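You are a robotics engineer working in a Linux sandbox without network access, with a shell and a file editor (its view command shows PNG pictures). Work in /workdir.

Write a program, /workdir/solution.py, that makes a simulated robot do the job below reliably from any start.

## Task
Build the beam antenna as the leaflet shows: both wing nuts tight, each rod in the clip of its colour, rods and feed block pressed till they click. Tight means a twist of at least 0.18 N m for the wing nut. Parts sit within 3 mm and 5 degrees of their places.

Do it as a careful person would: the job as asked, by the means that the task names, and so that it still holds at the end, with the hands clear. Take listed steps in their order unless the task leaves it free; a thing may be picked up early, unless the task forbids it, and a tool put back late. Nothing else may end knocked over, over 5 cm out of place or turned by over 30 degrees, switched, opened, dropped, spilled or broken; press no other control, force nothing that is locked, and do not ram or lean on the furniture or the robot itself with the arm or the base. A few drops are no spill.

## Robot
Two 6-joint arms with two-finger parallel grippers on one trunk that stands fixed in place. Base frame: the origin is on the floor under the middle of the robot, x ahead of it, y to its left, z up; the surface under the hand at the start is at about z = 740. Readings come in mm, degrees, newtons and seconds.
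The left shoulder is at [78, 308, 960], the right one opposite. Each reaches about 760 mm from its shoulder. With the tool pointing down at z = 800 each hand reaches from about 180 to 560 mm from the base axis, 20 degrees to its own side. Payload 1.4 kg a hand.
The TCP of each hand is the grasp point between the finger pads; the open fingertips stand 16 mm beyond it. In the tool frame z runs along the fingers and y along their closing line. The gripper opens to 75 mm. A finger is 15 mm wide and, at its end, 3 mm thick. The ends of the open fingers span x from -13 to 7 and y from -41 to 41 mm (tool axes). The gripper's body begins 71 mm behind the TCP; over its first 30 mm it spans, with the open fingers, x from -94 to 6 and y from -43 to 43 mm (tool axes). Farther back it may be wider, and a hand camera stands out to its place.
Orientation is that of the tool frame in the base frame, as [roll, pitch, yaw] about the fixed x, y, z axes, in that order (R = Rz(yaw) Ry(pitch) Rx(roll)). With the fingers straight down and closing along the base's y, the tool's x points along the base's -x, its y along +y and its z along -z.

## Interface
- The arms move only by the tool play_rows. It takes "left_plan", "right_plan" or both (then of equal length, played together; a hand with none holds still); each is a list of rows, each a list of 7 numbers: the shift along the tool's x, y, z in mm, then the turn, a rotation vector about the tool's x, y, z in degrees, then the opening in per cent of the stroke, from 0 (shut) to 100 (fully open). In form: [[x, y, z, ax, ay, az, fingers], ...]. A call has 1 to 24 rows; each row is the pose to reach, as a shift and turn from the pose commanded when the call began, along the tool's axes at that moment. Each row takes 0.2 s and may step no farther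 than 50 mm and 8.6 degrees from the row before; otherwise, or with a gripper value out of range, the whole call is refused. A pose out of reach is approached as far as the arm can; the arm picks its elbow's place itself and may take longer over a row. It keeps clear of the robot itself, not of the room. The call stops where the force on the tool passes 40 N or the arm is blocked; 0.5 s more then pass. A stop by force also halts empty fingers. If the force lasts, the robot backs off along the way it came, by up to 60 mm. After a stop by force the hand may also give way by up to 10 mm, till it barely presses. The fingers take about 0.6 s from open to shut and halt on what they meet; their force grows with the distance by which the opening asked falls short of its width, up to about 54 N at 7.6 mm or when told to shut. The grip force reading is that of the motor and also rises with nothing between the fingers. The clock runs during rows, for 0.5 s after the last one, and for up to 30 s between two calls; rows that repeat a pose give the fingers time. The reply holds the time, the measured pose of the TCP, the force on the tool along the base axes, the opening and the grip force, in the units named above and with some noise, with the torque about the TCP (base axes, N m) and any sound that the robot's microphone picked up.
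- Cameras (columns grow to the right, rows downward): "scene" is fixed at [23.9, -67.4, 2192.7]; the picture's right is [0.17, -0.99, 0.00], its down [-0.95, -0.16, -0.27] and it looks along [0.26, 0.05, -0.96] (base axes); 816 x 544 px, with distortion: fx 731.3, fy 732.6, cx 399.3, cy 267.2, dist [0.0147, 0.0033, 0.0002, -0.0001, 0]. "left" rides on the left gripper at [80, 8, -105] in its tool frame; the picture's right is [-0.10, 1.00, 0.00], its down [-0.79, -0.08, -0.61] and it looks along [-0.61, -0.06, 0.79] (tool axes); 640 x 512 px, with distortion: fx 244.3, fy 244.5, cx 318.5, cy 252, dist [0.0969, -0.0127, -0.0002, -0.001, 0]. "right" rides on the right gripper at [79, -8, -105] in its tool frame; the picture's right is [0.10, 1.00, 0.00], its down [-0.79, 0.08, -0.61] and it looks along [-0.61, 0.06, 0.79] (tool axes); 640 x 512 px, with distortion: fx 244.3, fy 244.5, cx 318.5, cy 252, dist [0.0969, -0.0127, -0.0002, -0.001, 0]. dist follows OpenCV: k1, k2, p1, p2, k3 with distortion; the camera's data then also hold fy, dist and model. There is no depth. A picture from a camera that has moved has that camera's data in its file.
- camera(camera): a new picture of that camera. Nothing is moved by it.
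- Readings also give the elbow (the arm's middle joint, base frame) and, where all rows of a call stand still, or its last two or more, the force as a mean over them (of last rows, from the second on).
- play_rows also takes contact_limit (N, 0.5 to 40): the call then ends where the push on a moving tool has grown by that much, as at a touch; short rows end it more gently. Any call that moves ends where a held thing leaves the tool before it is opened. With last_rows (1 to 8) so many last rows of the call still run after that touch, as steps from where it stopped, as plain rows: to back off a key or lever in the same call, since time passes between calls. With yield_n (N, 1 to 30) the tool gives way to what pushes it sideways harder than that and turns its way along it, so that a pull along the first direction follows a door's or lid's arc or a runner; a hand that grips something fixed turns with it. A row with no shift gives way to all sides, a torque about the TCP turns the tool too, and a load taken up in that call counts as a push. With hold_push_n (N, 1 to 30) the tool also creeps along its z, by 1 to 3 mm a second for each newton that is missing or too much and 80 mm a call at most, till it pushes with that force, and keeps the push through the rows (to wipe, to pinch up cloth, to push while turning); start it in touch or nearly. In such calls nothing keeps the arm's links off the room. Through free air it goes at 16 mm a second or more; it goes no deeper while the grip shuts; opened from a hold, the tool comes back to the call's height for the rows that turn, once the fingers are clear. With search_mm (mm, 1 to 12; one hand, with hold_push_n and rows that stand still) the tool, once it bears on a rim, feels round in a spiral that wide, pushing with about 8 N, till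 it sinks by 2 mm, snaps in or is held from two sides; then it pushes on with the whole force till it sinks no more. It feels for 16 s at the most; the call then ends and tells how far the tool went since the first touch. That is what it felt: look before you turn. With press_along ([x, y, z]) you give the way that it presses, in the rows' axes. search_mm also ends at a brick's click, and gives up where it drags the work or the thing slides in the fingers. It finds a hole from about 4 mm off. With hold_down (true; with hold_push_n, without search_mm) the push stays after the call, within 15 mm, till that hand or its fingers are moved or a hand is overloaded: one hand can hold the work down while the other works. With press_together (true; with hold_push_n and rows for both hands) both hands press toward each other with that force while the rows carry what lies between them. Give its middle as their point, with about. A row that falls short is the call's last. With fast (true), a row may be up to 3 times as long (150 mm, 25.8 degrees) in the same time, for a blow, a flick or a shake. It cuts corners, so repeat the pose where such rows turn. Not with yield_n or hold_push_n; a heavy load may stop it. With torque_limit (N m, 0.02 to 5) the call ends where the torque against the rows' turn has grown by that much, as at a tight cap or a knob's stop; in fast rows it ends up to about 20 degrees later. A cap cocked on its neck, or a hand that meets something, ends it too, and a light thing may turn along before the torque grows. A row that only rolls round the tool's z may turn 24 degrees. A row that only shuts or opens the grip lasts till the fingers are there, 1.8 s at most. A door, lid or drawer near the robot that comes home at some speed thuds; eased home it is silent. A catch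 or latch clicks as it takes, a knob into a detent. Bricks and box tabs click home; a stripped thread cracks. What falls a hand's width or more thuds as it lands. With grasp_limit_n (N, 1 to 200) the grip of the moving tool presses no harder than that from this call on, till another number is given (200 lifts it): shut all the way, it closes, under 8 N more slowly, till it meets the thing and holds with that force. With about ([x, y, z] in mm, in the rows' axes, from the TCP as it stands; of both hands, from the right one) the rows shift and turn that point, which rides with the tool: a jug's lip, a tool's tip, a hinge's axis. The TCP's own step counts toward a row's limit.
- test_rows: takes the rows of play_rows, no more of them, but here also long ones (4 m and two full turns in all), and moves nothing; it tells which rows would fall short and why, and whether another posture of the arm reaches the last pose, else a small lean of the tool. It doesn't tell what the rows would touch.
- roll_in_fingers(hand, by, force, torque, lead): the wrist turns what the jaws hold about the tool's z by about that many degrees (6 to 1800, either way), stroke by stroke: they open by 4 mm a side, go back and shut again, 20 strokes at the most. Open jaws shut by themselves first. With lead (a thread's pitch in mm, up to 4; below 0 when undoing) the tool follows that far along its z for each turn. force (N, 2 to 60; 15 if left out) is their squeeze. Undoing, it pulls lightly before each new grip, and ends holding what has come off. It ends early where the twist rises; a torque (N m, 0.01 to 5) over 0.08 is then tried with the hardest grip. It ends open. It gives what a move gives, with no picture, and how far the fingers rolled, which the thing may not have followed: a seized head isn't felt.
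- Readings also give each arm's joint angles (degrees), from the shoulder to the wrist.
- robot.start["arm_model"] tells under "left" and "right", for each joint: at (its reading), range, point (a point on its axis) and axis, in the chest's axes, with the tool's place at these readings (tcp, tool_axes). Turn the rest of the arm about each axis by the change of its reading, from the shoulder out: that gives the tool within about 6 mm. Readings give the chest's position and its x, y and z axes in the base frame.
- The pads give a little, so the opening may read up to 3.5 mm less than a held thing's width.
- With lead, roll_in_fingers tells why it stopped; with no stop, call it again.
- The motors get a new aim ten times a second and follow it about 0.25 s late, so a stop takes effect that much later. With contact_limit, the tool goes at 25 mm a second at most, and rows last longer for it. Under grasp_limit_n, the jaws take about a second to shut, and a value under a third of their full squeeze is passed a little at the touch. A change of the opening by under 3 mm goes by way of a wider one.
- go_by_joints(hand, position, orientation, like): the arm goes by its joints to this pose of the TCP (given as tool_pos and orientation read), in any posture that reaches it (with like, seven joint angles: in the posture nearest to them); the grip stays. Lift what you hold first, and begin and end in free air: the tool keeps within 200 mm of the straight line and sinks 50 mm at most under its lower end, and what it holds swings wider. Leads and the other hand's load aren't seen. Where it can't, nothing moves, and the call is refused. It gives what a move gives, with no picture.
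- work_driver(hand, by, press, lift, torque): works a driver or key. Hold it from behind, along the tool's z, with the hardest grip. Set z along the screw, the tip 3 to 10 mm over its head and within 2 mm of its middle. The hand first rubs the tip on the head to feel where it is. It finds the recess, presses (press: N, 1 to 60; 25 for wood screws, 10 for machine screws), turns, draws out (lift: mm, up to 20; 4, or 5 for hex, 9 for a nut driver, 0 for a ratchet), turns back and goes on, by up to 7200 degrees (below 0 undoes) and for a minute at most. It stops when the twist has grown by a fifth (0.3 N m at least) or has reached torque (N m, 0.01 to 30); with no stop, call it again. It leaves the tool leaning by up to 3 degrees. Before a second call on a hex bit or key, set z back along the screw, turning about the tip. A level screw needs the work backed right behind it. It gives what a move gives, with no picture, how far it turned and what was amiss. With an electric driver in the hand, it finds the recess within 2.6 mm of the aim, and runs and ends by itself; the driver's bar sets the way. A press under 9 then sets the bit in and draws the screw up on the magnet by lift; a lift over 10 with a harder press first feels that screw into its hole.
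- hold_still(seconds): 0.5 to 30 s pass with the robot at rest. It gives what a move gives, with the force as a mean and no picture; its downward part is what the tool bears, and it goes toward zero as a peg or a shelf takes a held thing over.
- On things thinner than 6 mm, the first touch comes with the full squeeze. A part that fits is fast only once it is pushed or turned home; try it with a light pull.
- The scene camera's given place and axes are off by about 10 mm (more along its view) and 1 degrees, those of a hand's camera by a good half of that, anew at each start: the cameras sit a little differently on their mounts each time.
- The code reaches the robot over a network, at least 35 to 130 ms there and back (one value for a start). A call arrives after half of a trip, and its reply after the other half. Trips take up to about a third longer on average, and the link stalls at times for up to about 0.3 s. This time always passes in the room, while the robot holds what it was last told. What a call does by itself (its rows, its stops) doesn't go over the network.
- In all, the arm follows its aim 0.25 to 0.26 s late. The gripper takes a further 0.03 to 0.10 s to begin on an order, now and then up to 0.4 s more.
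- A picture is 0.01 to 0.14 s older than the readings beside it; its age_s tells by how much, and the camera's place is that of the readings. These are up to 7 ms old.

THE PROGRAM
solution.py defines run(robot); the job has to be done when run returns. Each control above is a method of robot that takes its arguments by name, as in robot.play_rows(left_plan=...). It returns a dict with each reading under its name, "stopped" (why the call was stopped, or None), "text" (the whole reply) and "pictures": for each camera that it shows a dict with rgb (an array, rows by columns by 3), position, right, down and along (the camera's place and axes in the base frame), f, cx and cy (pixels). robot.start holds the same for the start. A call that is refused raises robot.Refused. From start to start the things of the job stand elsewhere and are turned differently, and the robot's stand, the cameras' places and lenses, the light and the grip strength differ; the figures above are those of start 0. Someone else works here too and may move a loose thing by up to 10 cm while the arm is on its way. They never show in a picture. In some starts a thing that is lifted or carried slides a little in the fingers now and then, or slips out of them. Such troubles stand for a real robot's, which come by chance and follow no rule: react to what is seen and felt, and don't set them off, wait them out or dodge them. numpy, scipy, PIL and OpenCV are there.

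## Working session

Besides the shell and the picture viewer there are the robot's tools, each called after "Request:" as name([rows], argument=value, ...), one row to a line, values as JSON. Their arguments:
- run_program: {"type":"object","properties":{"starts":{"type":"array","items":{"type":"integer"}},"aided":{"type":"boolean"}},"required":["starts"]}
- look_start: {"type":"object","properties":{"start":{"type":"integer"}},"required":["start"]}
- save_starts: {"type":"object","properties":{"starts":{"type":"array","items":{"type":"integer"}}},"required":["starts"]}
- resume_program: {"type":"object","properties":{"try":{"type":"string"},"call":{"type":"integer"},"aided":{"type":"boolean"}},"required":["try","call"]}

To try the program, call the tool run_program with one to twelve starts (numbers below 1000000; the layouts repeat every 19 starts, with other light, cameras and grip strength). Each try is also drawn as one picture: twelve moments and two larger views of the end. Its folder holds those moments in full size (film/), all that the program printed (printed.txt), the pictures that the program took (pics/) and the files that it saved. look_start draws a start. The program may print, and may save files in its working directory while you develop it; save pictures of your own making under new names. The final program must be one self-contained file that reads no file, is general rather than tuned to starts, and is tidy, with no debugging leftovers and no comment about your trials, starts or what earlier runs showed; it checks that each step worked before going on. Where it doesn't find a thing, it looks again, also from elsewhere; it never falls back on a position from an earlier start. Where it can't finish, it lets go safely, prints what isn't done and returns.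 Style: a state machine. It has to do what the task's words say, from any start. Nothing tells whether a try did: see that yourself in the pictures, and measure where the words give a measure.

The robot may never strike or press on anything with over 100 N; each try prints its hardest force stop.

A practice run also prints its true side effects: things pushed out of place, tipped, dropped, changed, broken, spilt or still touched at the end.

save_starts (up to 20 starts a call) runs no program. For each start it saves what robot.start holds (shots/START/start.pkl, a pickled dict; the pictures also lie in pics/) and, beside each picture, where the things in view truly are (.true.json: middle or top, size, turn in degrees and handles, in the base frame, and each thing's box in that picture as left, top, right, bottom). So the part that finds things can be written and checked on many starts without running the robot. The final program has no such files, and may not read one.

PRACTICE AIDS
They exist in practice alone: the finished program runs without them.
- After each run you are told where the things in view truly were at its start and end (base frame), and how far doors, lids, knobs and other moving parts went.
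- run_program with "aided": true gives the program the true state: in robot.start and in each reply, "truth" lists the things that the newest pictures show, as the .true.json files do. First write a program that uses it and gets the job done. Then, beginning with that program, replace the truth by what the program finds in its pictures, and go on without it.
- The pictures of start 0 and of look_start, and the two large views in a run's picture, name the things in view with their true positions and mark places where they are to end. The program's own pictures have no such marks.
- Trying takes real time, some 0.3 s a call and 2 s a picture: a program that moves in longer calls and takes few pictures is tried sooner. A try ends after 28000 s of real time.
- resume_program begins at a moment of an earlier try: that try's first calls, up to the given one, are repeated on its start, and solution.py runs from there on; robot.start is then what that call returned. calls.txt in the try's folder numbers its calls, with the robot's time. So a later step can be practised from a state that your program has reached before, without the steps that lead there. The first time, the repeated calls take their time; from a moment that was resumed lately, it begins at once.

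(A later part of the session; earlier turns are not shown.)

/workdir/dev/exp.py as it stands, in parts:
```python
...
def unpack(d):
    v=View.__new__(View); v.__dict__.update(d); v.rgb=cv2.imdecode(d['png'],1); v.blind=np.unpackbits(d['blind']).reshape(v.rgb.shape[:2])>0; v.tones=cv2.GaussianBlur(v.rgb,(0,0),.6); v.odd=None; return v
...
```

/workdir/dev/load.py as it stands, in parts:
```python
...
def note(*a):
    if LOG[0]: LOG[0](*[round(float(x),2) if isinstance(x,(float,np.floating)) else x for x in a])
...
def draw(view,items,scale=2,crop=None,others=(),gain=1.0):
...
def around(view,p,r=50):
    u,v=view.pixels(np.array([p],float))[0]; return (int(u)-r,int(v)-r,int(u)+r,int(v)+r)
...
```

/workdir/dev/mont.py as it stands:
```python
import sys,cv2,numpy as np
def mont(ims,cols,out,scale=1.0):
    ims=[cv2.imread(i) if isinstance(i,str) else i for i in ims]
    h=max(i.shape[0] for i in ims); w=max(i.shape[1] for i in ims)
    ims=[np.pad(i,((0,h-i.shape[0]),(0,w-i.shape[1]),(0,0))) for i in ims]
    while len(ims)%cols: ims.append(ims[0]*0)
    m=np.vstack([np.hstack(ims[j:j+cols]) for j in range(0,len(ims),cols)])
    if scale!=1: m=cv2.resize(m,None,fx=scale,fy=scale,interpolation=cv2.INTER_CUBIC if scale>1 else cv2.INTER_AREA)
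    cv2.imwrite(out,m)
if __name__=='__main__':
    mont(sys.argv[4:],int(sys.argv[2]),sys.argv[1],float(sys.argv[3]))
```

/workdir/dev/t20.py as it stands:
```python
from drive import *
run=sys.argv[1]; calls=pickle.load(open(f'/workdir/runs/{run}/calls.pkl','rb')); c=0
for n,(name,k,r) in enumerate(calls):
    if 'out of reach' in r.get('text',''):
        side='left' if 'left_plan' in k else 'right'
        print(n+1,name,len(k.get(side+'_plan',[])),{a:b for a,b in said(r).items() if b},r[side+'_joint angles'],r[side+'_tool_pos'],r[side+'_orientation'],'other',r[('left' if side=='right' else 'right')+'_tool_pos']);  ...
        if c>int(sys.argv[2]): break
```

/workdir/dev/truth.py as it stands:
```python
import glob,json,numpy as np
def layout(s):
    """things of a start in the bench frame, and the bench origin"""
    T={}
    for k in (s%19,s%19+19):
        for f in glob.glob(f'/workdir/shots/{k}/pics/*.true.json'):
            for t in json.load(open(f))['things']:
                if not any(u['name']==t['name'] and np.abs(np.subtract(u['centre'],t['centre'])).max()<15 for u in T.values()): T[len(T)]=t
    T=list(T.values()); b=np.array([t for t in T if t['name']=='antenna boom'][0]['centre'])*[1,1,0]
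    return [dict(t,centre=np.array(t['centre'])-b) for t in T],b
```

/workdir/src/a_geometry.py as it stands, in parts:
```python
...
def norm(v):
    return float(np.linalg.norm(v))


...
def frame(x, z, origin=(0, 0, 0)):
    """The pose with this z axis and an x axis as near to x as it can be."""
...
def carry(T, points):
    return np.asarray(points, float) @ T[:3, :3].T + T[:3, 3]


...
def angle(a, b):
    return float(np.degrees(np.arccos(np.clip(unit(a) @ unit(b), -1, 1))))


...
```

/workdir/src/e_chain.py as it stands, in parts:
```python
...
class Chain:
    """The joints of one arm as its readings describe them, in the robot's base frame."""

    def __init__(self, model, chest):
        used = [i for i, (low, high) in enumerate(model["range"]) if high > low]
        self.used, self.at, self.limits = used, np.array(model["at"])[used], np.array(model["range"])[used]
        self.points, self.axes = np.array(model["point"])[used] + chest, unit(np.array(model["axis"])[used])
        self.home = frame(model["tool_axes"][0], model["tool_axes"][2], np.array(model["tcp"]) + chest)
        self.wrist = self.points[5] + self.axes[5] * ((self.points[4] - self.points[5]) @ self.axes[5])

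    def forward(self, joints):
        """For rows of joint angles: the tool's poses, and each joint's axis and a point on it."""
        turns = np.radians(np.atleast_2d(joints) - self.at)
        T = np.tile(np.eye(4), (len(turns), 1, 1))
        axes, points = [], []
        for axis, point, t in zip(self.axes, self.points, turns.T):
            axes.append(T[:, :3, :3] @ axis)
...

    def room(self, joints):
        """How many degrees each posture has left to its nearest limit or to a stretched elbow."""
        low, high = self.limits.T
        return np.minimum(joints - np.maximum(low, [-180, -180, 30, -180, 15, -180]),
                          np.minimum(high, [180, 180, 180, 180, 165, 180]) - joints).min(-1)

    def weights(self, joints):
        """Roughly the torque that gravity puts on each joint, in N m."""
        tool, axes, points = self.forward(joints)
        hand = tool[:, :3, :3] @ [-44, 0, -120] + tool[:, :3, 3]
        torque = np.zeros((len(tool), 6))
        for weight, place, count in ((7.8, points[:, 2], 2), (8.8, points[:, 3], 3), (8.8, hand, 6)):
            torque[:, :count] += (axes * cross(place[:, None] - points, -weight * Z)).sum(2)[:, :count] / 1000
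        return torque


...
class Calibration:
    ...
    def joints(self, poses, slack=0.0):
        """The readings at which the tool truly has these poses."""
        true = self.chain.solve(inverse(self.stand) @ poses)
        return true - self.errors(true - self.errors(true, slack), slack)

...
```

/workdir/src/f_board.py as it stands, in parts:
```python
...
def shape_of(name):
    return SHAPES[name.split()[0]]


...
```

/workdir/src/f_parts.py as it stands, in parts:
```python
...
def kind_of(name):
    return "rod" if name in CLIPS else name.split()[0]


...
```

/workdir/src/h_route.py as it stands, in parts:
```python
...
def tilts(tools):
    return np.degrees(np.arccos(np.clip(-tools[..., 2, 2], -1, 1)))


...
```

View /workdir/v/body.png

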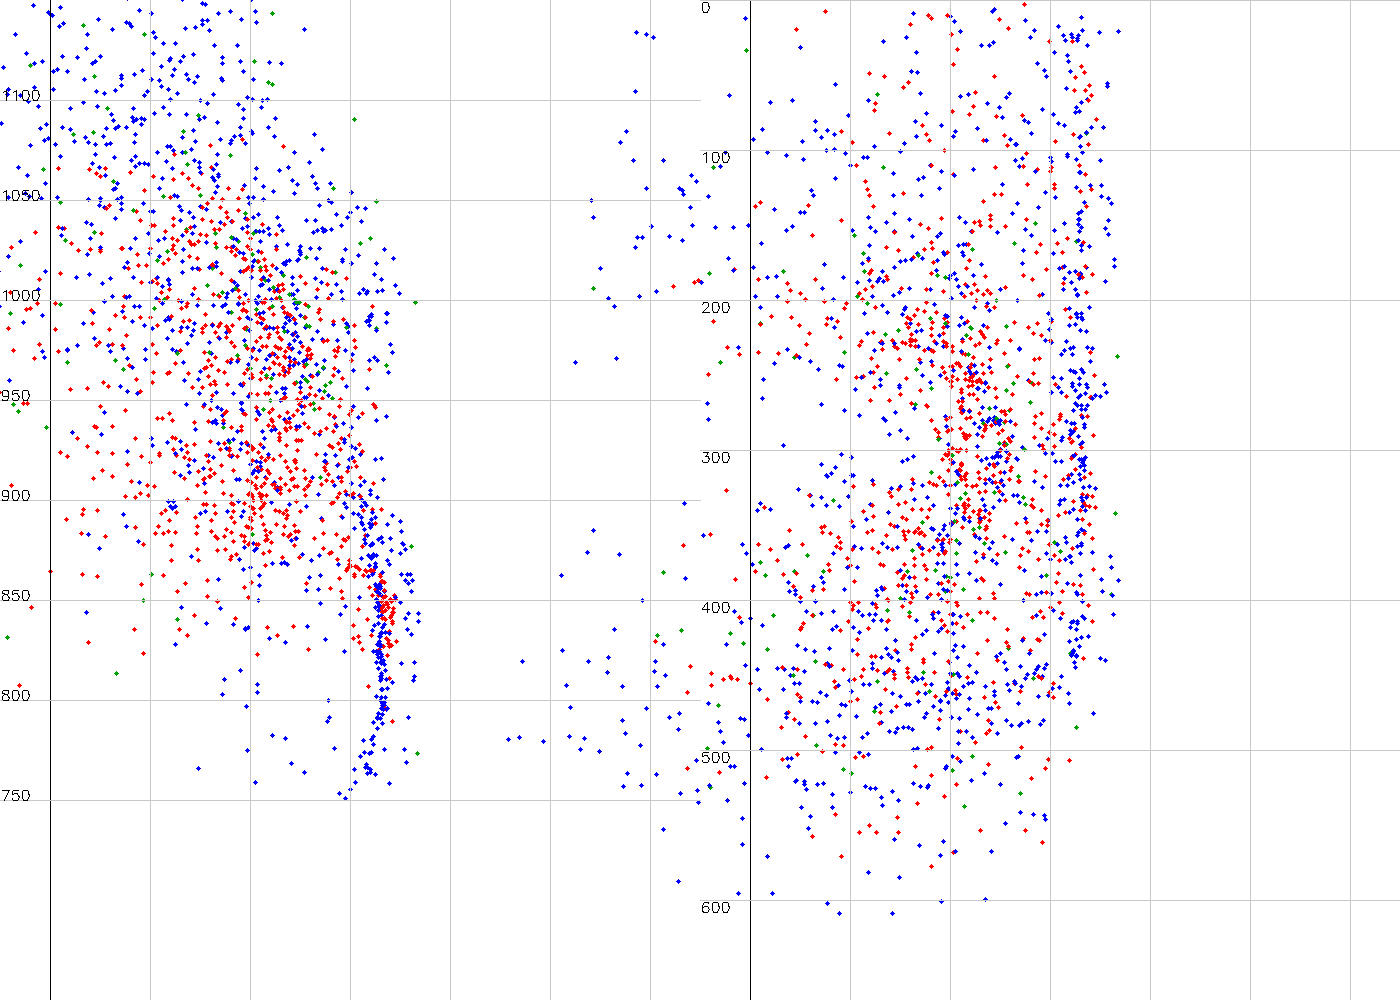

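```bash
cd /workdir/dev; cat > t24.py <<'E'
from load import *
D=pickle.load(open('body_pts.pkl','rb'))
P=np.array([d[1] for d in D]); q=np.array([d[2] for d in D]); b=np.array([d[3] for d in D]); hit=np.array([d[4] for d in D])
K=np.array([(0,-38,12,6),(0,38,12,6),(85,0,-112,23),(-44,0,-90,62),(-44,0,-170,48)],float)
pts=K[:,:3]@P[:,:3,:3].transpose(0,2,1)+P[:,None,:3,3]-b[:,None]
beam=(np.maximum(pts[...,0]-110,pts[...,2]+55)-K[:,3]); sh=np.linalg.norm(pts[...,:2],axis=2)-72-K[:,3]
g=np.minimum(beam,sh).min(1); low=P[:,2,3]<900
print('hits',np.percentile(g[hit&low],[1,5,25,50,75,90,95,99,100]),'free',np.percentile(g[~hit],[5,50,95]))
for name,G in(('beam',beam),('sh',sh)):
    for k in range(len(K)):
        m=hit&low&(G[:,k]==g)
        if m.sum()>3: print(name,k,m.sum(),np.percentile(g[m],[5,25,50,75,95,100]))
m=hit&low&(g>3); print(m.sum()); print(np.c_[q,g,P[:,2,3],tilts(P)][m][:25].round(0))
E
python t24.py
```

```text
hits [-77.57 -59.61 -22.19  -8.97  -3.53   2.6    6.13  11.76  24.43] free [-59.12  -3.12  31.73]
beam 0 260 [-71.31 -30.53  -7.65  -4.49   3.49   9.69]
beam 1 256 [-55.42 -14.68  -5.45  -3.14   5.31  13.81]
beam 2 201 [-51.08 -17.18  -9.17  -3.72   0.37   8.21]
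beam 3 364 [-65.77 -18.54  -6.48   1.35  10.84  24.43]
beam 4 11 [-30.66 -23.61 -13.18  -7.97  -0.58  -0.09]
sh 0 12 [-16.26 -11.67  -6.15  -2.14   4.59   5.01]
sh 1 8 [-15.54  -6.59  -0.81   2.05   6.2    7.72]
sh 2 215 [-33.98 -24.54 -16.3   -9.91  -2.25   2.69]
sh 3 28 [-17.52  -8.77  -6.32   2.2    7.53   9.04]
sh 4 56 [-56.   -39.37 -28.76 -15.23   1.08  13.4 ]
131
[[   9.   18.  150.   21.  102.  -53.    5.  762.   15.]
 [ -34.   10.  145.   28.   86.   21.   10.  786.    5.]
 [  13.    2.  148.   37.   91.  -63.    4.  806.    7.]
 [  48.   -7.  147.   46.  113.   49.    3.  837.   24.]
 [  34.   36.  129.   46.   99.  -75.   16.  760.   32.]
 [  64.    6.  128.   41.   91.  -59.    6.  857.    6.]
 [  21.   14.  157.    9.  114.  -47.    6.  769.   24.]
 [ -45.  -12.  152.   57.   54.   33.    4.  895.   40.]
 [  -3.   12.  163.   -6.  136.  107.    6.  767.   47.]
 [  34.    6.  160.   -9.   78. -105.    4.  776.   26.]
 [  36.  -32.  167.   10.   66.  -70.   12.  848.   42.]
 [  82.   26.  102.   51.  132.   43.   10.  876.   42.]
 [  49.   22.  129.   34.   91.  -23.    9.  782.    5.]
 [  67.   -5.  139.   35.  117.   25.    9.  863.   29.]
 [  78.   -1.  142.   24.  111.  -93.    4.  865.   26.]
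 [  11.  -27.  146.   67.  126.   97.    4.  895.   37.]
 [  55.   39.  117.   58.  116.  -15.    4.  807.   42.]
 [   6.  -29.  157.   45.   79.  -97.    8.  844.   13.]
 [  58.  -31.  147.   62.  117.   64.    3.  891.   27.]
 [  51.   41.  107.   51.   75.  -72.   20.  756.   24.]
 [  39.  -32.  168.    6.   86.  103.    3.  867.   38.]
 [  -7.    7.  152.   27.  105.   77.    6.  772.   16.]
 [  49.   28.  128.   53.  119.   23.    5.  814.   40.]
 [  12.    9.  150.   28.  109.  -43.   10.  797.   21.]
 [  44.   18.  145.   -4.   63.  -33.    6.  765.   34.]]
```

```bash
cd /workdir/dev; cat > t24.py <<'E'
from load import *
from scipy.optimize import minimize
D=pickle.load(open('body_pts.pkl','rb'))
P=np.array([d[1] for d in D]); q=np.array([d[2] for d in D]); b=np.array([d[3] for d in D]); hit=np.array([d[4] for d in D]); low=P[:,2,3]<910
def gap(p):
    K=np.array([(0,-38,12,p[0]),(0,38,12,p[0]),(p[1],0,p[2],p[3]),(p[4],p[5],p[6],p[7]),(p[4],-p[5],p[6],p[7]),(p[11],0,p[12],p[13])],float)
    pts=K[:,:3]@P[:,:3,:3].transpose(0,2,1)+P[:,None,:3,3]-b[:,None]
    beam=np.hypot(np.maximum(pts[...,0]-p[8],0),np.maximum(pts[...,2]+p[9],0)); sh=np.linalg.norm(pts[...,:2],axis=2)-p[10]
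    return (np.minimum(beam,sh)-K[:,3]).min(1)
def loss(p):
    g=gap(p); h=g[hit&low]; return (np.where(h>0,12*h,np.minimum(-h,25))).mean()
p0=np.array([36,85,-112,50,-44,20,-90,85,80,100,35,-44,-170,80.])
r=minimize(lambda p:loss(p)+1e-3*((p-p0)**2).sum(),p0,method='Powell',options=dict(maxfev=6000)); p=r.x.round(); print(p,loss(p0),loss(p)); g=gap(p)
print('hits',np.percentile(g[hit&low],[1,5,25,50,75,90,95,99,100]),'free',np.percentile(g[~hit],[5,50,95]))
E
python t24.py
```

```text
[  36.   84. -119.   52.  -40.   13.  -69.   96.   80.   77.   37.  -45. -167.   73.] 56.15238202301677 13.493112585111351
hits [-96.   -58.56 -21.86 -10.85  -4.48  -1.31  -0.09   3.07  12.27] free [-76.18  -4.47  34.96]
```

```bash
cd /workdir; python - <<'E'
p='src/e_chain.py'; s=open(p).read()
old=s[s.index('    def room(self'):s.index('    def weights(self')]
new='''    def room(self, joints):
        """How many degrees each posture has left to a limit, to a stretched elbow or to the robot's own body."""
        low, high = self.limits.T
        room = np.minimum(joints - np.maximum(low, [-180, -180, 30, -180, 15, -180]),
                          np.minimum(high, [180, 180, 180, 180, 165, 180]) - joints).min(-1)
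        tools = self.forward(joints[room > -6])[0]
        x, y, z = tools[:, :3].transpose(1, 0, 2) @ self.OUTLINE.T - self.points[0][:, None, None]
        gaps = np.minimum(np.hypot(np.maximum(x - 80, 0), np.maximum(z + 77, 0)), np.hypot(x, y) - 37) - self.BERTHS
        room[room > -6] = np.minimum(room[room > -6], gaps.min(1) / 2 - 2)
        return room

'''
s=s.replace(old,new).replace('''in the robot's base frame."""

    def __init__(self, model, chest):''','''in the robot's base frame."""

    # Points of the hand, and how far the robot keeps each from its cross beam and from the shoulder.
    OUTLINE = np.array([(0, -38, 12, 1), (0, 38, 12, 1), (84, 0, -119, 1), (-40, -13, -69, 1), (-40, 13, -69, 1),
                        (-45, 0, -167, 1)])
    BERTHS = np.array([36, 36, 52, 96, 96, 73])

    def __init__(self, model, chest):''')
open(p,'w').write(s)
E
grep -n "\.room(" src/*.py | cut -c1-170; cd dev;  python t20.py 025_start6 2; for f in "025_start1 6[6-9]|7[0-9]|9[0-9]|10[0-2]" "025_start1 39[0-9]|40[0-9]" "024_start0 39[4-9]|40[0-9]"; do set -- $f; echo; grep -E "^\[($2) " ../runs/$1/log.txt | grep -v "  look" | cut -c1-170; done
```

```text
src/g_arm.py:68:        return self.chain.room(self.solve(poses))
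src/g_arm.py:76:                room[near] = np.minimum(room[near], self.chain.room(joints) + (0 if moved is tools else 2))
src/g_arm.py:178:            self.transit(self.solve(above if self.room(above)[0] > 0 else goal)[0], opening)
src/g_arm.py:213:        good = (self.room(poses) > 6) & (self.bench.obstacles().clearance(poses, self.balls(STROKE)) > 10)
src/g_arm.py:223:        if self.chain.room(path).min() < -6:
src/i_job.py:54:    free = (arm.chain.room(joints) > 4) & np.r_[True, abs(np.diff(joints, axis=0)).max(1) < 30]
src/i_job.py:476:            if arm.chain.room(joints)[0] < -1:
352 play_rows 4 {'t': 508.0, 'right hand out of reach, approached as far as the arm can': "row 1 (row 1: the arm would meet the robot's body; short by 7.0 mm and 1.0 degrees)"} [64.7, 36.7, 0.0, 129.7, 6.7, 130.4, -102.8] [325.5, -67.2, 777.0] [178.1, -40.8, -14.3] other [265.6, 473.0, 997.0]

[71 133.3]    offset black 0.76 [ 0.57  0.06  0.61 -0.19 -0.27  0.07]
[71 133.3] == CHOOSE  cpu 34
[71 133.3]    truth ([0.0, 116.0, 799.0], 90.0, 0)
[71 133.3]    plan white 0.58 right 20 32.0 False 35.04
[71 133.3] == PICK white cpu 34
[75 143.6]    follow white 0.1 0.32 [-0.49  0.21 -0.3   0.1  -1.04 -0.06] [-13.19   2.22  -2.12   4.8   -0.25   1.59]
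[75 143.6]    LOST white [-134.46 -442.03  742.53]
[75 143.6] == SEEK  cpu 34
[75 143.6]    truth ([-152.0, -448.0, 753.0], -22.0, 81)
[79 150.7]    seen white 0.68 0.29 [-152.25 -447.4   753.54] 80.99
[79 150.7] == SEEK  cpu 35
[79 150.7]    truth ([-152.0, -448.0, 753.0], -22.0, 81)
[79 150.7] == CHOOSE  cpu 35
[79 150.7]    truth ([-152.0, -448.0, 753.0], -22.0, 81)
[79 150.7]    plan white 3.26 right 6 16.0 False 1.55
[79 150.7] == PICK white cpu 35
[90 166.7]    load 0.51 0.51 4.8 [-0.06 -0.04  0.06  0.08  0.01  0.05] [-0.62 -0.09  0.56  0.03 -0.29  0.2 ]
[90 166.7]    destination 3.62 False [-170.52  295.3   761.4 ]
[92 174.1] == PUT_DOWN white cpu 37
[93 174.1]    load 0.35 0.59 4.8 [-0.15 -0.11  0.1   0.15 -0.05  0.12] [-14.07  -0.24  11.63  -0.44 -24.09   3.02]
[93 174.1] == CARRY white cpu 37
[94 174.1]    load 0.59 0.61 4.8 [-0.05 -0.01  0.03  0.   -0.23  0.  ] [-0.48 -0.01  0.29 -0.04 -2.01  0.14]
[94 174.1]    destination 3.55 False [-108.16   85.42  761.4 ]
[95 178.2] == PUT_DOWN white cpu 38
[96 178.2]    load 0.56 0.58 4.8 [ 0.02 -0.   -0.06  0.   -0.24 -0.01] [-0.12  0.03 -0.04 -0.01 -1.77  0.05]
[98 181.3]    put [ 0.15  0.84  3.    0.32 -0.25  0.03] [0.9 1.2 2.2]
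[101 184.7]    follow white 0.3 0.43 [-1.63 -0.43 -0.02 -0.02 -0.02  1.63] [-3.37 -3.11  0.06 -0.27  0.09  5.52]
[101 184.7]    LOST white [-107.83   86.52  764.71]
[101 184.7] == SEEK  cpu 38
[101 184.7]    truth ([-128.0, 71.0, 762.0], 126.0, 90)

[392 588.7]    follow green 0.7 0.75 [ 0.14 -0.09 -0.09 -0.05  0.24  0.1 ] [ 0.43  0.07 -0.77 -0.4   0.44  0.08]
[397 595.1]    at grasp [-0.41 -0.24  0.43  0.08  0.35 -0.47] [-0.2 -1.2  1. ]
[399 596.7]    grip 19.0 0.68 0.71 [-0.55  0.9  -0.13 -0.29  0.36 -0.03] [ 0.62  0.34 -0.74  0.   -0.5  -0.14]
[400 598.6] == CARRY green cpu 58
[401 598.6]    load 0.73 0.75 19.0 [-0.08 -0.01  0.07  0.07  0.02 -0.01] [-0.67  0.06  0.9   0.14 -0.57  0.03]
[401 598.6]    destination -0.98 True [  -0.19 -167.23  785.7 ]
[402 602.2] == INSERT green cpu 58
[402 602.2]    truth ([-2.0, -168.0, 828.0], 90.0, 1)
[403 602.2]    load 0.61 0.69 19.0 [-0.07  0.02  0.05 -0.03 -0.05  0.02] [ -7.48   0.37   6.5    0.07 -13.51   1.14]
[403 602.2]    TROUBLE the right arm cannot reach there
[403 602.2] == RECOVER green cpu 58
[404 604.3] == CARRY green cpu 58
[405 604.3]    load 0.67 0.67 19.0 [-0.02 -0.03  0.09  0.01  0.03  0.03] [ 0.37 -0.11  0.22  0.15  1.79 -0.09]
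[405 604.3]    destination 1.04 False [-154.35  -72.34  752.  ]
[406 607.9] == PUT_DOWN green cpu 59
[407 607.9]    load 0.58 0.78 18.9 [-0.08  0.05  0.04  0.02  0.01  0.  ] [ 6.61 -0.2  -5.45 -0.07 12.5  -0.99]
[407 607.9] == CARRY green cpu 59
[408 607.9]    load 0.78 0.79 18.9 [ 0.07 -0.02 -0.12  0.01  0.09 -0.01] [ 0.21 -0.06 -0.33  0.1   0.24 -0.05]
[408 607.9]    destination -0.98 True [  -0.19 -167.23  785.7 ]
[409 611.5] == INSERT green cpu 60
[409 611.5]    truth ([0.0, -166.0, 826.0], 90.0, 0)

[394 728.6]    offset black 0.82 [ 0.28 -0.08  0.75 -0.13 -0.26  0.01]
[394 728.6] == CHOOSE  cpu 46
[394 728.6]    truth ([0.0, 118.0, 799.0], 90.0, 0)
[394 728.6]    plan white 0.16 right 20 32.0 False 20.0
[394 728.6] == PICK white cpu 46
[398 739.9]    follow white 0.02 0.04 [ 0.2  -0.    0.   -0.    0.01 -0.15] [ 6.96 -1.4   0.01  0.02  0.1   5.96]
[398 739.9]    LOST white [ 104.77 -146.92  752.  ]
[398 739.9] == SEEK  cpu 47
[398 739.9]    truth ([50.0, -77.0, 768.0], 160.0, 0)
[402 747.3]    seen white 0.65 0.22 [ 50.69 -75.92 766.94] 2.01
[402 747.3] == SEEK  cpu 48
[402 747.3]    truth ([50.0, -77.0, 768.0], 160.0, 0)
[402 747.3] == CHOOSE  cpu 48
[402 747.3]    truth ([50.0, -77.0, 768.0], 160.0, 0)
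[402 747.3]    plan white 0.86 right 20 32.0 False 20.0
[402 747.3] == PICK white cpu 48
[405 752.3]    follow white 0.73 0.72 [ 0.03 -1.1  -0.06  0.08 -0.07 -0.48] [ 0.16 -1.08 -0.06  0.22 -0.41 -0.55]
```

```bash
cd /workdir/dev; cat > t25.py <<'E'
"""in-hand estimate against the truth"""
from exp import *
from truth import layout
import glob
def key(name): return {'bracket':'bracket','feed':'feed'}.get(name,name.split()[0])
for d in sorted(sum([glob.glob(f'/workdir/runs/{r}_start*/views.pkl') for r in sys.argv[1:]],[])):
    run=d.split('/')[-2]; o=layout(int(run.split('start')[1]))[1]; calls=pickle.load(open(d.replace('views','calls'),'rb')); last=None; E=[]
    with open(d,'rb') as f:
        while True:
            try: v=pickle.load(f)
            except EOFError: break
            n=v['note']
            if not n or not n['load']: last=None; continue
            name,H=n['load']; tr=[t for t in calls[n['n']-1][2].get('truth',[]) if key(name) in t['name']]
            if not tr: continue
            P=v['tool']@H; c=shape_of(name).cloud; mid=carry(P,(c.min(0)+c.max(0))/2)
            t=min(tr,key=lambda t:norm(np.array(t['centre'])-o-mid)); e=(np.array(t['centre'])-o-mid)@v['tool'][:3,:3]
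            tilt=t['tilt']-angle(P[:3,2],Z); L=Y if kind_of(name) in('rod','feed') else X
            E.append(np.r_[e,tilt])
            if last is not None and (norm(e-last[:3])>2.2 or abs(tilt-last[3])>3.5): print(run,n['n'],name,'op',n['opening'],'before',last.round(1),'now',E[-1].round(1),'tilt',t['tilt'])
            last=E[-1]
    print(run,len(E),'median abs',np.median(np.abs(E),0),'90%',np.percentile(np.abs(E),90,axis=0))
E
python t25.py 024 025 | cut -c1-170
```

```text
024_start0 379 black op 19.0 before [-0.4 -0.5 -0.2 -4.2] now [ 0.7 -0.  -1.4  0.8] tilt 1
024_start0 498 feed op 19.2 before [0.2 0.1 0.2 0.7] now [ 0.4 -0.3 -2.2 -0.6] tilt 0
024_start0 206 median abs [0.62 0.25 1.54 0.39] 90% [1.12 0.62 2.03 0.71]
024_start3 9 median abs [0.41 0.22 0.2  0.57] 90% [0.86 0.49 0.6  1.15]
024_start5 378 black op 26.7 before [ 0.5 -0.2  5.7 15.4] now [-0.  -0.2 -1.1  7.5] tilt 8
024_start5 522 feed op 19.1 before [ 0.5 -0.2 -1.2  0.9] now [  1.   -0.2  -2.7 -13.7] tilt 1
024_start5 524 feed op 19.1 before [  1.   -0.2  -2.7 -13.7] now [ 0.3 -0.4 -2.6 14.5] tilt 15
024_start5 619 orange op 19.1 before [-0.4 -0.4  0.1 -0.5] now [1.2 0.  2.1 0.5] tilt 1
024_start5 625 orange op 19.1 before [1.2 0.  2.1 0.5] now [ 0.2 -0.1 -0.6 -0.1] tilt 0
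024_start5 718 yellow op 4.6 before [ 1.2 -1.8 -0.8 -1.3] now [10.9 -1.3 10.6 -2.5] tilt 88
024_start5 720 yellow op 4.6 before [10.9 -1.3 10.6 -2.5] now [14.2  0.2 12.7 -1.6] tilt 85
024_start5 744 yellow op 4.6 before [-3.7  0.6  3.4 -0.7] now [-1.2  0.1  1.  -0.9] tilt 90
024_start5 796 yellow op 4.6 before [-4.7  0.1  5.1 -0.7] now [-1.8 -0.5  2.7 -1. ] tilt 91
024_start5 833 yellow op 4.6 before [-4.5 -0.5  4.6  1.9] now [-0.8 -0.4  0.6  1.9] tilt 92
024_start5 855 yellow op 4.6 before [-3.1  0.4 -1.8 -2.7] now [-0.1  0.5  0.1 -2.5] tilt 87
024_start5 1018 yellow op 19.1 before [0.6 0.2 1.1 0.2] now [ 3.6 -0.2  4.4 -3. ] tilt 171
024_start5 1019 yellow op 19.1 before [ 3.6 -0.2  4.4 -3. ] now [ 1.5 -0.2 -0.2 -0.5] tilt 171
024_start5 111 median abs [0.53 0.31 0.84 0.76] 90% [1.81 0.77 2.91 7.65]
025_start0 42 black op 19.0 before [ 0.1 -0.3 -0.4 -2.7] now [-0.5 -0.6 -0.2  2.7] tilt 3
025_start0 119 feed op 18.8 before [-0.4  0.2 -0.3 -0.7] now [ 0.7 -0.2 -2.3 -0.3] tilt 0
025_start0 123 feed op 18.8 before [ 1.  -0.3 -2.6 -0.5] now [ 0.8  0.2 -0.5 -4.5] tilt 0
025_start0 125 feed op 18.8 before [ 0.8  0.2 -0.5 -4.5] now [ 0.6  0.1 -1.7 -0.6] tilt 0
025_start0 154 feed op 18.8 before [ 1.2 -0.2 -1.7 -0.3] now [ 0.3  0.2 -0.6  3.4] tilt 4
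025_start0 107 median abs [0.33 0.29 0.93 0.53] 90% [0.73 0.63 1.73 5.38]
025_start1 94 white op 4.8 before [ 0.7 -0.8 -0.8 -0.9] now [ 13.   -0.6 -12.9  -3. ] tilt 89
025_start1 120 white op 30.1 before [ 0.3  1.  -0.8  0.3] now [ 0.4 -0.1 -1.1 12.7] tilt 13
025_start1 136 white op 29.9 before [ 0.4 -0.4 -0.6 10.1] now [ 2.3  0.1 -3.9 10.6] tilt 11
025_start1 405 green op 19.0 before [ 0.6 -0.3 -0.5  0.9] now [  5.   -1.1  -7.  -12.8] tilt 1
025_start1 407 green op 18.9 before [  5.   -1.1  -7.  -12.8] now [ 5.2 -0.9 -7.  12.8] tilt 13
025_start1 408 green op 18.9 before [ 5.2 -0.9 -7.  12.8] now [ 1.  -0.7 -1.5  0.3] tilt 13
025_start1 104 median abs [0.45 0.33 1.31 0.45] 90% [ 1.51  0.73  3.3  10.65]
025_start2 190 feed op 29.0 before [ 0.  -0.  -1.1 -0.3] now [-1.2 -0.6  0.8  2.8] tilt 3
025_start2 245 brown op 26.8 before [ 1.3 -0.5 -3.5 -3.4] now [ 1.3  0.4 -3.3  2.8] tilt 3
025_start2 489 yellow op 27.0 before [ 1.8  0.2 -5.4 -1.5] now [ 0.3  0.3 -1.   0.7] tilt 1
025_start2 138 median abs [0.28 0.28 0.68 0.39] 90% [0.75 0.58 1.18 1.57]
025_start4 152 median abs [0.26 0.27 1.16 0.4 ] 90% [0.7  0.65 2.14 0.83]
025_start6 114 feed op 28.9 before [ 0.3 -0.3 -0.9 -0.3] now [ 2.1  0.  -3.2 -0.2] tilt 0
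025_start6 106 median abs [0.29 0.28 0.86 0.32] 90% [0.88 0.73 1.68 0.82]
```

```bash
cd /workdir; grep -vE "  look|line up" runs/024_start5/log.txt | awk -F'[][ ]' '$2>=440 && $2<=530' | grep -vE "== (RECOVER|SEEK|CHOOSE|CARRY)" | cut -c1-140
```

```text
[445 799.8]    load 0.67 0.68 19.1 [-0.05 -0.03 -0.02  0.06 -0.08  0.01] [-0.2  -0.1  -0.12  0.15 -0.45  0.07]
[447 801.3]    load 0.68 0.67 19.1 [-0.03 -0.01 -0.03  0.03 -0.06  0.01] [-0.24 -0.01 -0.04  0.05 -0.44  0.03]
[448 803.6]    down [ 0.72 -1.26  1.37 -0.2   0.28  0.12] [1.1 1.1 3.4] True
[449 804.8]    press 5 [ 0.61 -2.15  1.1  -0.23  0.26  0.08] [-1.2 -0.1  5.3] True
[453 809.3]    offset white 0.64 [ 0.27 -0.2   1.18 -0.35 -0.17  0.08]
[453 809.3]    truth ([0.0, 63.0, 803.0], -90.0, 0)
[453 809.3]    plan feed 0.41 right 20 32.0 False 30.0
[453 809.3] == PICK feed cpu 41
[456 816.0]    follow feed 0.1 0.18 [-0.03 -0.09 -0.02  0.01 -0.   -0.12] [ 6.07 -7.49  0.15  0.56  0.15 12.16]
[456 816.0]    LOST feed [-216.34 -366.76  740.  ]
[456 816.0]    truth ([-216.0, -367.0, 755.0], 133.0, 0)
[457 817.8]    TROUBLE the right arm stopped: out of reach
[459 820.9]    truth ([-216.0, -367.0, 755.0], 133.0, 0)
[459 820.9]    truth ([-216.0, -367.0, 755.0], 133.0, 0)
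[464 828.5]    seen feed 0.8 0.39 [-216.01 -366.96  755.27] 2.98
[464 828.5]    truth ([-216.0, -367.0, 755.0], 133.0, 0)
[464 828.5]    truth ([-216.0, -367.0, 755.0], 133.0, 0)
[464 828.5]    plan feed 0.4 right 20 32.0 False 30.0
[464 828.5] == PICK feed cpu 43
[466 833.5]    TROUBLE the right arm stopped: out of reach
[468 836.8]    truth ([-216.0, -367.0, 755.0], 133.0, 0)
[468 836.8]    plan feed 0.4 right 20 32.0 False 30.0
[468 836.8] == PICK feed cpu 43
[472 841.2]    follow feed 0.11 0.13 [ 0.16 -0.1  -0.01 -0.01 -0.01  0.13] [-0.4  -0.51  0.01 -0.86  0.06  6.16]
[472 841.2]    LOST feed [-215.99 -366.96  740.  ]
[472 841.2]    truth ([-216.0, -367.0, 755.0], 133.0, 0)
[473 842.7]    TROUBLE the right arm stopped: out of reach
[475 845.9]    truth ([-216.0, -367.0, 755.0], 133.0, 0)
[475 845.9]    truth ([-216.0, -367.0, 755.0], 133.0, 0)
[480 853.5]    seen feed 0.82 0.4 [-216.2  -366.99  755.32] 3.08
[480 853.5]    truth ([-216.0, -367.0, 755.0], 133.0, 0)
[480 853.5]    truth ([-216.0, -367.0, 755.0], 133.0, 0)
[480 853.5]    plan feed 1.1 right 20 32.0 False 30.0
[480 853.5] == PICK feed cpu 44
[482 858.4]    TROUBLE the right arm stopped: out of reach
[484 861.5]    truth ([-216.0, -367.0, 755.0], 133.0, 0)
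[484 861.5]    plan feed 1.1 right 20 32.0 False 30.0
[484 861.5] == PICK feed cpu 45
[487 865.4]    TROUBLE the right arm stopped: out of reach
[489 868.5]    truth ([-216.0, -367.0, 755.0], 133.0, 0)
[489 868.5]    plan feed 1.1 right 20 32.0 False 30.0
[489 868.5] == PICK feed cpu 45
[492 872.2]    TROUBLE the right arm stopped: out of reach
[494 875.3]    truth ([-216.0, -367.0, 755.0], 133.0, 0)
[494 875.3]    plan feed 1.1 right 20 32.0 False 30.0
[494 875.3] == PICK feed cpu 45
[498 879.8]    follow feed 0.09 0.12 [ 0.05  0.12  0.03  0.01  0.01 -0.26] [ 3.97 -4.94  0.01  0.69  0.11  0.93]
[498 879.8]    LOST feed [-216.18 -366.99  740.  ]
[498 879.8]    truth ([-216.0, -367.0, 755.0], 133.0, 0)
[499 881.3]    TROUBLE the right arm stopped: out of reach
[501 884.4]    truth ([-216.0, -367.0, 755.0], 133.0, 0)
[501 884.4]    truth ([-216.0, -367.0, 755.0], 133.0, 0)
[506 892.1]    seen feed 0.81 0.39 [-216.05 -367.01  755.07] 2.9
[506 892.1]    truth ([-216.0, -367.0, 755.0], 133.0, 0)
[506 892.1]    truth ([-216.0, -367.0, 755.0], 133.0, 0)
[506 892.1]    plan feed 1.04 right 20 32.0 False 0.0
[506 892.1] == PICK feed cpu 48
[509 897.9]    follow feed 0.83 0.83 [ 0.08 -0.11 -0.03 -0.03 -0.03  0.31] [ 0.29 -0.16 -0.25 -0.4  -0.39  0.35]
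[515 905.5]    at grasp [-0.82 -0.33 -0.45  0.16  0.38  0.29] [ 0.6  1.  -0.3]
[517 907.0]    grip 19.1 0.71 0.72 [ 0.8  -0.6  -0.17 -0.45 -0.4  -0.4 ] [ 0.78  0.22 -1.51 -1.06  0.29 -1.5 ]
[519 908.9]    load 0.72 0.77 19.1 [-0.16 -0.04  0.14 -0.01 -0.04  0.06] [-1.21 -0.    1.52 -0.11 -0.34  0.15]
[519 908.9]    destination 1.04 False [-174.98  -83.67  752.  ]
[520 913.9] == PUT_DOWN feed cpu 48
[521 913.9]    load 0.66 0.79 19.1 [-0.13  0.04  0.13 -0.07  0.01  0.15] [ -4.36   0.11   1.04  -0.37 -14.5    0.21]
[522 913.9]    load 0.78 0.79 19.1 [-0.02  0.   -0.05 -0.02 -0.11  0.01] [ 0.    0.04 -0.07 -0.14 -0.13  0.11]
[522 913.9]    destination 1.08 False [-174.98  -83.67  752.  ]
[523 916.5] == PUT_DOWN feed cpu 48
[524 916.5]    load 0.82 0.83 19.1 [-0.04 -0.01  0.04 -0.02 -0.04  0.  ] [-0.14  0.01  0.15 -0.19 -0.17  0.04]
[526 919.4]    put [-1.54 -1.48 -1.83 -0.33  0.26 -0.03] [-0.9 -0.7  1.9]
[529 922.8]    follow feed 0.54 0.77 [ 0.01  1.15 -0.01 -0.01 -0.   -0.37] [-0.58  3.52 -0.31 -0.61 -2.26 -0.34]
[529 922.8]    truth ([-178.0, -82.0, 767.0], 28.0, 0)
[529 922.8]    plan feed 0.05 left 20 32.0 False 11.77
[529 922.8] == PICK feed cpu 49
```

```bash
cd /workdir; grep -vE "  look|line up" runs/024_start5/log.txt | awk -F'[][ ]' '$2>=690' | grep -E "plan|truth|dest|TROUB|LOST|grip|seen|put" | cut -c1-120 | awk '{if($0!=l)print; l=$0}' | head -90
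```

```text
[690 1139.0]    destination 3.43 False [-166.03  -82.27  761.4 ]
[694 1148.8]    TROUBLE the right arm stopped: out of reach
[696 1150.6]    destination 3.43 False [-166.03  -82.27  761.4 ]
[700 1154.9]    TROUBLE the right arm stopped: out of reach
[702 1156.7]    destination 3.43 False [-166.03  -82.27  761.4 ]
[706 1161.0]    TROUBLE the right arm stopped: out of reach
[708 1162.8]    destination 3.43 False [-166.03  -82.27  761.4 ]
[712 1167.1]    TROUBLE the right arm stopped: out of reach
[714 1168.8]    destination 3.43 False [-166.03  -82.27  761.4 ]
[718 1171.6]    destination inf False None
[722 1181.9]    put [28.08 -0.86 40.01  0.36 -6.93  0.06] [-4.  -0.7 11.7]
[725 1185.4]    truth ([193.0, -294.0, 751.0], 29.0, 90)
[725 1185.4]    plan yellow 2.68 right 6 16.0 False 31.55
[728 1190.7]    truth ([193.0, -294.0, 751.0], 29.0, 90)
[728 1190.7]    plan yellow 2.68 right 6 16.0 False 29.31
[739 1204.9]    grip 4.6 0.51 0.63 [ 1.42 -0.7  -0.11 -0.7  -0.57 -2.88] [ 0.97 -0.86  0.19  0.15 -0.2  -1.14]
[741 1206.9]    destination 3.96 False [-157.02   12.61  761.4 ]
[742 1212.9]    TROUBLE the right arm stopped: out of reach
[744 1214.8]    destination 3.95 False [-157.02   12.61  761.4 ]
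[746 1217.0]    TROUBLE the right arm stopped: out of reach
[748 1218.8]    destination 3.93 False [-157.02   12.61  761.4 ]
[750 1221.0]    TROUBLE the right arm stopped: out of reach
[752 1222.7]    destination 3.92 False [-157.02   12.61  761.4 ]
[754 1224.9]    TROUBLE the right arm stopped: out of reach
[756 1226.7]    destination 3.92 False [-157.02   12.61  761.4 ]
[758 1228.9]    TROUBLE the right arm stopped: out of reach
[760 1230.6]    destination 3.73 False [-166.03  -82.27  761.4 ]
[762 1233.4]    TROUBLE the right arm stopped: out of reach
[764 1235.1]    destination 3.73 False [-166.03  -82.27  761.4 ]
[766 1237.4]    TROUBLE the right arm stopped: out of reach
[768 1239.1]    destination 3.72 False [-166.03  -82.27  761.4 ]
[770 1241.4]    TROUBLE the right arm stopped: out of reach
[772 1243.1]    destination 3.7 False [-166.03  -82.27  761.4 ]
[774 1245.4]    TROUBLE the right arm stopped: out of reach
[776 1247.2]    destination 3.7 False [-166.03  -82.27  761.4 ]
[781 1255.9]    put [-1.57 -0.64 -1.7  -0.01  0.26 -0.15] [-0.4  0.1  1.7]
[784 1259.2]    truth ([188.0, -296.0, 751.0], 28.0, 90)
[784 1259.2]    plan yellow 2.66 right 6 16.0 False 28.55
[792 1269.7]    grip 4.6 0.58 0.65 [ 1.35 -0.91  0.31 -0.31 -0.55 -2.11] [ 1.24  0.28 -0.36 -0.5  -1.02  0.05]
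[794 1271.8]    destination 6.46 False [ -43.38 -253.91  761.4 ]
[798 1277.3]    put [-1.31  1.59 -0.4   0.1   0.17 -0.02] [-1.2 -0.7  0.7]
[801 1280.7]    truth ([185.0, -295.0, 751.0], 28.0, 90)
[801 1280.7]    plan yellow 2.65 right 6 16.0 False 25.12
[810 1291.4]    grip 4.6 0.32 0.55 [ 0.79 -0.61  0.16  0.05 -0.48 -1.86] [-2.59 -1.22 -0.79 -2.3   5.87 -1.53]
[812 1293.5]    destination inf False None
[816 1299.4]    put [-0.92  0.49  3.86 -0.42  0.38  0.09] [-1.8 -0.1  4.8]
[819 1302.8]    truth ([187.0, -297.0, 751.0], 27.0, 90)
[819 1302.8]    plan yellow 2.68 right 6 16.0 False 22.3
[828 1314.3]    grip 4.6 0.62 0.68 [ 2.64 -2.09 -0.02 -1.11 -0.16 -5.34] [ 0.91  0.02 -0.31 -0.45 -0.52 -0.14]
[830 1316.4]    destination 3.96 False [-166.03  -82.27  761.4 ]
[833 1319.3]    destination 3.48 False [-166.03  -82.27  761.4 ]
[837 1324.5]    put [-2.19  1.11  1.72  0.06  0.54  0.01] [-3.4  0.2  5.4]
[840 1327.8]    truth ([180.0, -299.0, 751.0], 30.0, 90)
[840 1327.8]    plan yellow 5.55 right 28 40.0 False 51.44
[843 1336.0]    truth ([180.0, -299.0, 751.0], 30.0, 90)
[843 1336.0]    plan yellow 3.02 right 6 16.0 False 38.07
[851 1348.4]    grip 4.6 0.46 0.61 [ 2.49 -1.19 -0.46 -0.91  0.31 -6.04] [ 0.05 -0.64 -2.72 -1.58  1.57 -0.43]
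[853 1350.5]    destination 6.03 False [ -43.38 -253.91  761.4 ]
[857 1356.4]    put [ 0.08  0.49  0.02  0.01 -0.16  0.17] [-2.9  0.1  2.5]
[860 1359.7]    LOST yellow [ 174.67 -287.76  750.85]
[860 1359.7]    truth ([181.0, -297.0, 751.0], 31.0, 90)
[864 1366.3]    seen yellow 0.65 0.21 [ 180.8  -296.97  750.58] 89.44
[864 1366.3]    truth ([181.0, -297.0, 751.0], 31.0, 90)
[864 1366.3]    plan yellow 2.87 right 6 16.0 False 23.21
[876 1382.7]    truth ([181.0, -297.0, 751.0], 31.0, 90)
[876 1382.7]    plan yellow 2.72 right 6 16.0 False 24.41
[884 1392.0]    grip 4.6 0.6 0.67 [-0.08  0.18 -0.07 -0.45 -0.31 -0.12] [ 0.27 -0.1   0.47 -0.47 -0.05 -0.09]
[886 1394.0]    destination 4.02 False [ -43.38 -253.91  761.4 ]
[890 1399.7]    put [-1.02 -1.05 -0.72 -0.02  0.17 -0.04] [-1.5 -0.5  1.6]
[893 1403.0]    truth ([180.0, -297.0, 751.0], 31.0, 90)
[893 1403.0]    plan yellow 5.87 right 28 40.0 False 39.99
[903 1419.6]    grip 26.7 0.53 0.7 [-1.45 -1.35 -0.13 -0.59  0.44  0.4 ] [ 0.26 -1.12 -5.01 -3.14  3.16 -0.88]
[905 1422.1]    destination 3.8 False [-110.72 -300.59  761.4 ]
[909 1426.8]    TROUBLE the right arm stopped: stopped in row 2 (right hand): the held thing left the tool; the commande
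[911 1430.4]    LOST yellow [ 172.89 -284.25  780.45]
[911 1430.4]    truth ([173.0, -293.0, 751.0], 38.0, 90)
[916 1440.1]    seen yellow 0.66 0.2 [ 173.4  -293.23  751.04] 88.63
[916 1440.1]    truth ([173.0, -293.0, 751.0], 38.0, 90)
[916 1440.1]    plan yellow 5.89 right 28 40.0 False 51.6
[924 1455.1]    grip 27.0 0.71 0.78 [ 0.45 -0.54  0.65  0.21 -0.58 -0.36] [ 0.8  -0.99  0.86  2.61  1.97 -0.02]
[926 1457.1]    destination 4.04 False [-177.74  -68.34  761.4 ]
[930 1462.1]    put [ 1.81  0.49  0.32  0.14 -0.66  0.02] [0.8 0.2 0.9]
[933 1465.5]    LOST yellow [ 168.67 -283.43  750.84]
[933 1465.5]    truth ([173.0, -290.0, 751.0], 37.0, 90)
[937 1473.1]    seen yellow 0.66 0.19 [ 173.25 -289.9   751.1 ] 88.52
[937 1473.1]    truth ([173.0, -290.0, 751.0], 37.0, 90)
[937 1473.1]    plan yellow 3.86 right 6 20.0 False 44.25
[945 1487.4]    grip 4.3 0.34 0.66 [ 3.05 -1.51 -2.06 -3.06  1.89 -7.32] [ 3.15 -2.04  3.74  1.88 13.41  0.48]
[947 1489.6]    destination inf False None
[951 1496.3]    put [ 4.08  0.09 14.96  0.68 -0.96  0.06] [-2.4  1.1  3.5]
```

```bash
cd /workdir/dev; cat > t26.py <<'E'
from exp import *
def get(run,ns):
    out={}
    with open(f'/workdir/runs/{run}/views.pkl','rb') as f:
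        while True:
            try: v=pickle.load(f)
            except EOFError: break
            if v['note'] and v['note']['n'] in ns: out[v['note']['n']]=unpack(v)
    return [out[n] for n in ns]
if __name__=='__main__':
    a,b,c=get('024_start5',[456,521,522]); d,e=get('025_start1',[403,405])
    ims=[draw(a,[(SHAPES['feed'],a.note['loose']['feed']),(FIXTURE,np.eye(4))],1)]
    for v,H in((b,b.note['load']),(b,c.note['load']),(d,d.note['load']),(d,e.note['load'])):
        P=v.tool@H[1]; ims.append(draw(v,[(shape_of(H[0]),P)],4,around(v,carry(v.tool,(0,0,10)),64)))
    cv2.imwrite('../v/a.png',np.vstack([np.hstack([cv2.resize(ims[0],(512,410)),cv2.resize(ims[1],(410,410)),cv2.resize(ims[2],(410,410))]),np.hstack([ims[3],ims[4],np.zeros((512,308,3),np.uint8)])]))
E
python t26.py; grep "^\[456 " ../runs/024_start5/log.txt | head -1
```

```text
[456 816.0]    look right 0.55 [-0.43  0.47  0.34 -0.27  0.16 -0.1 ] boom [ 0.03 -0.39 -0.  ]
```

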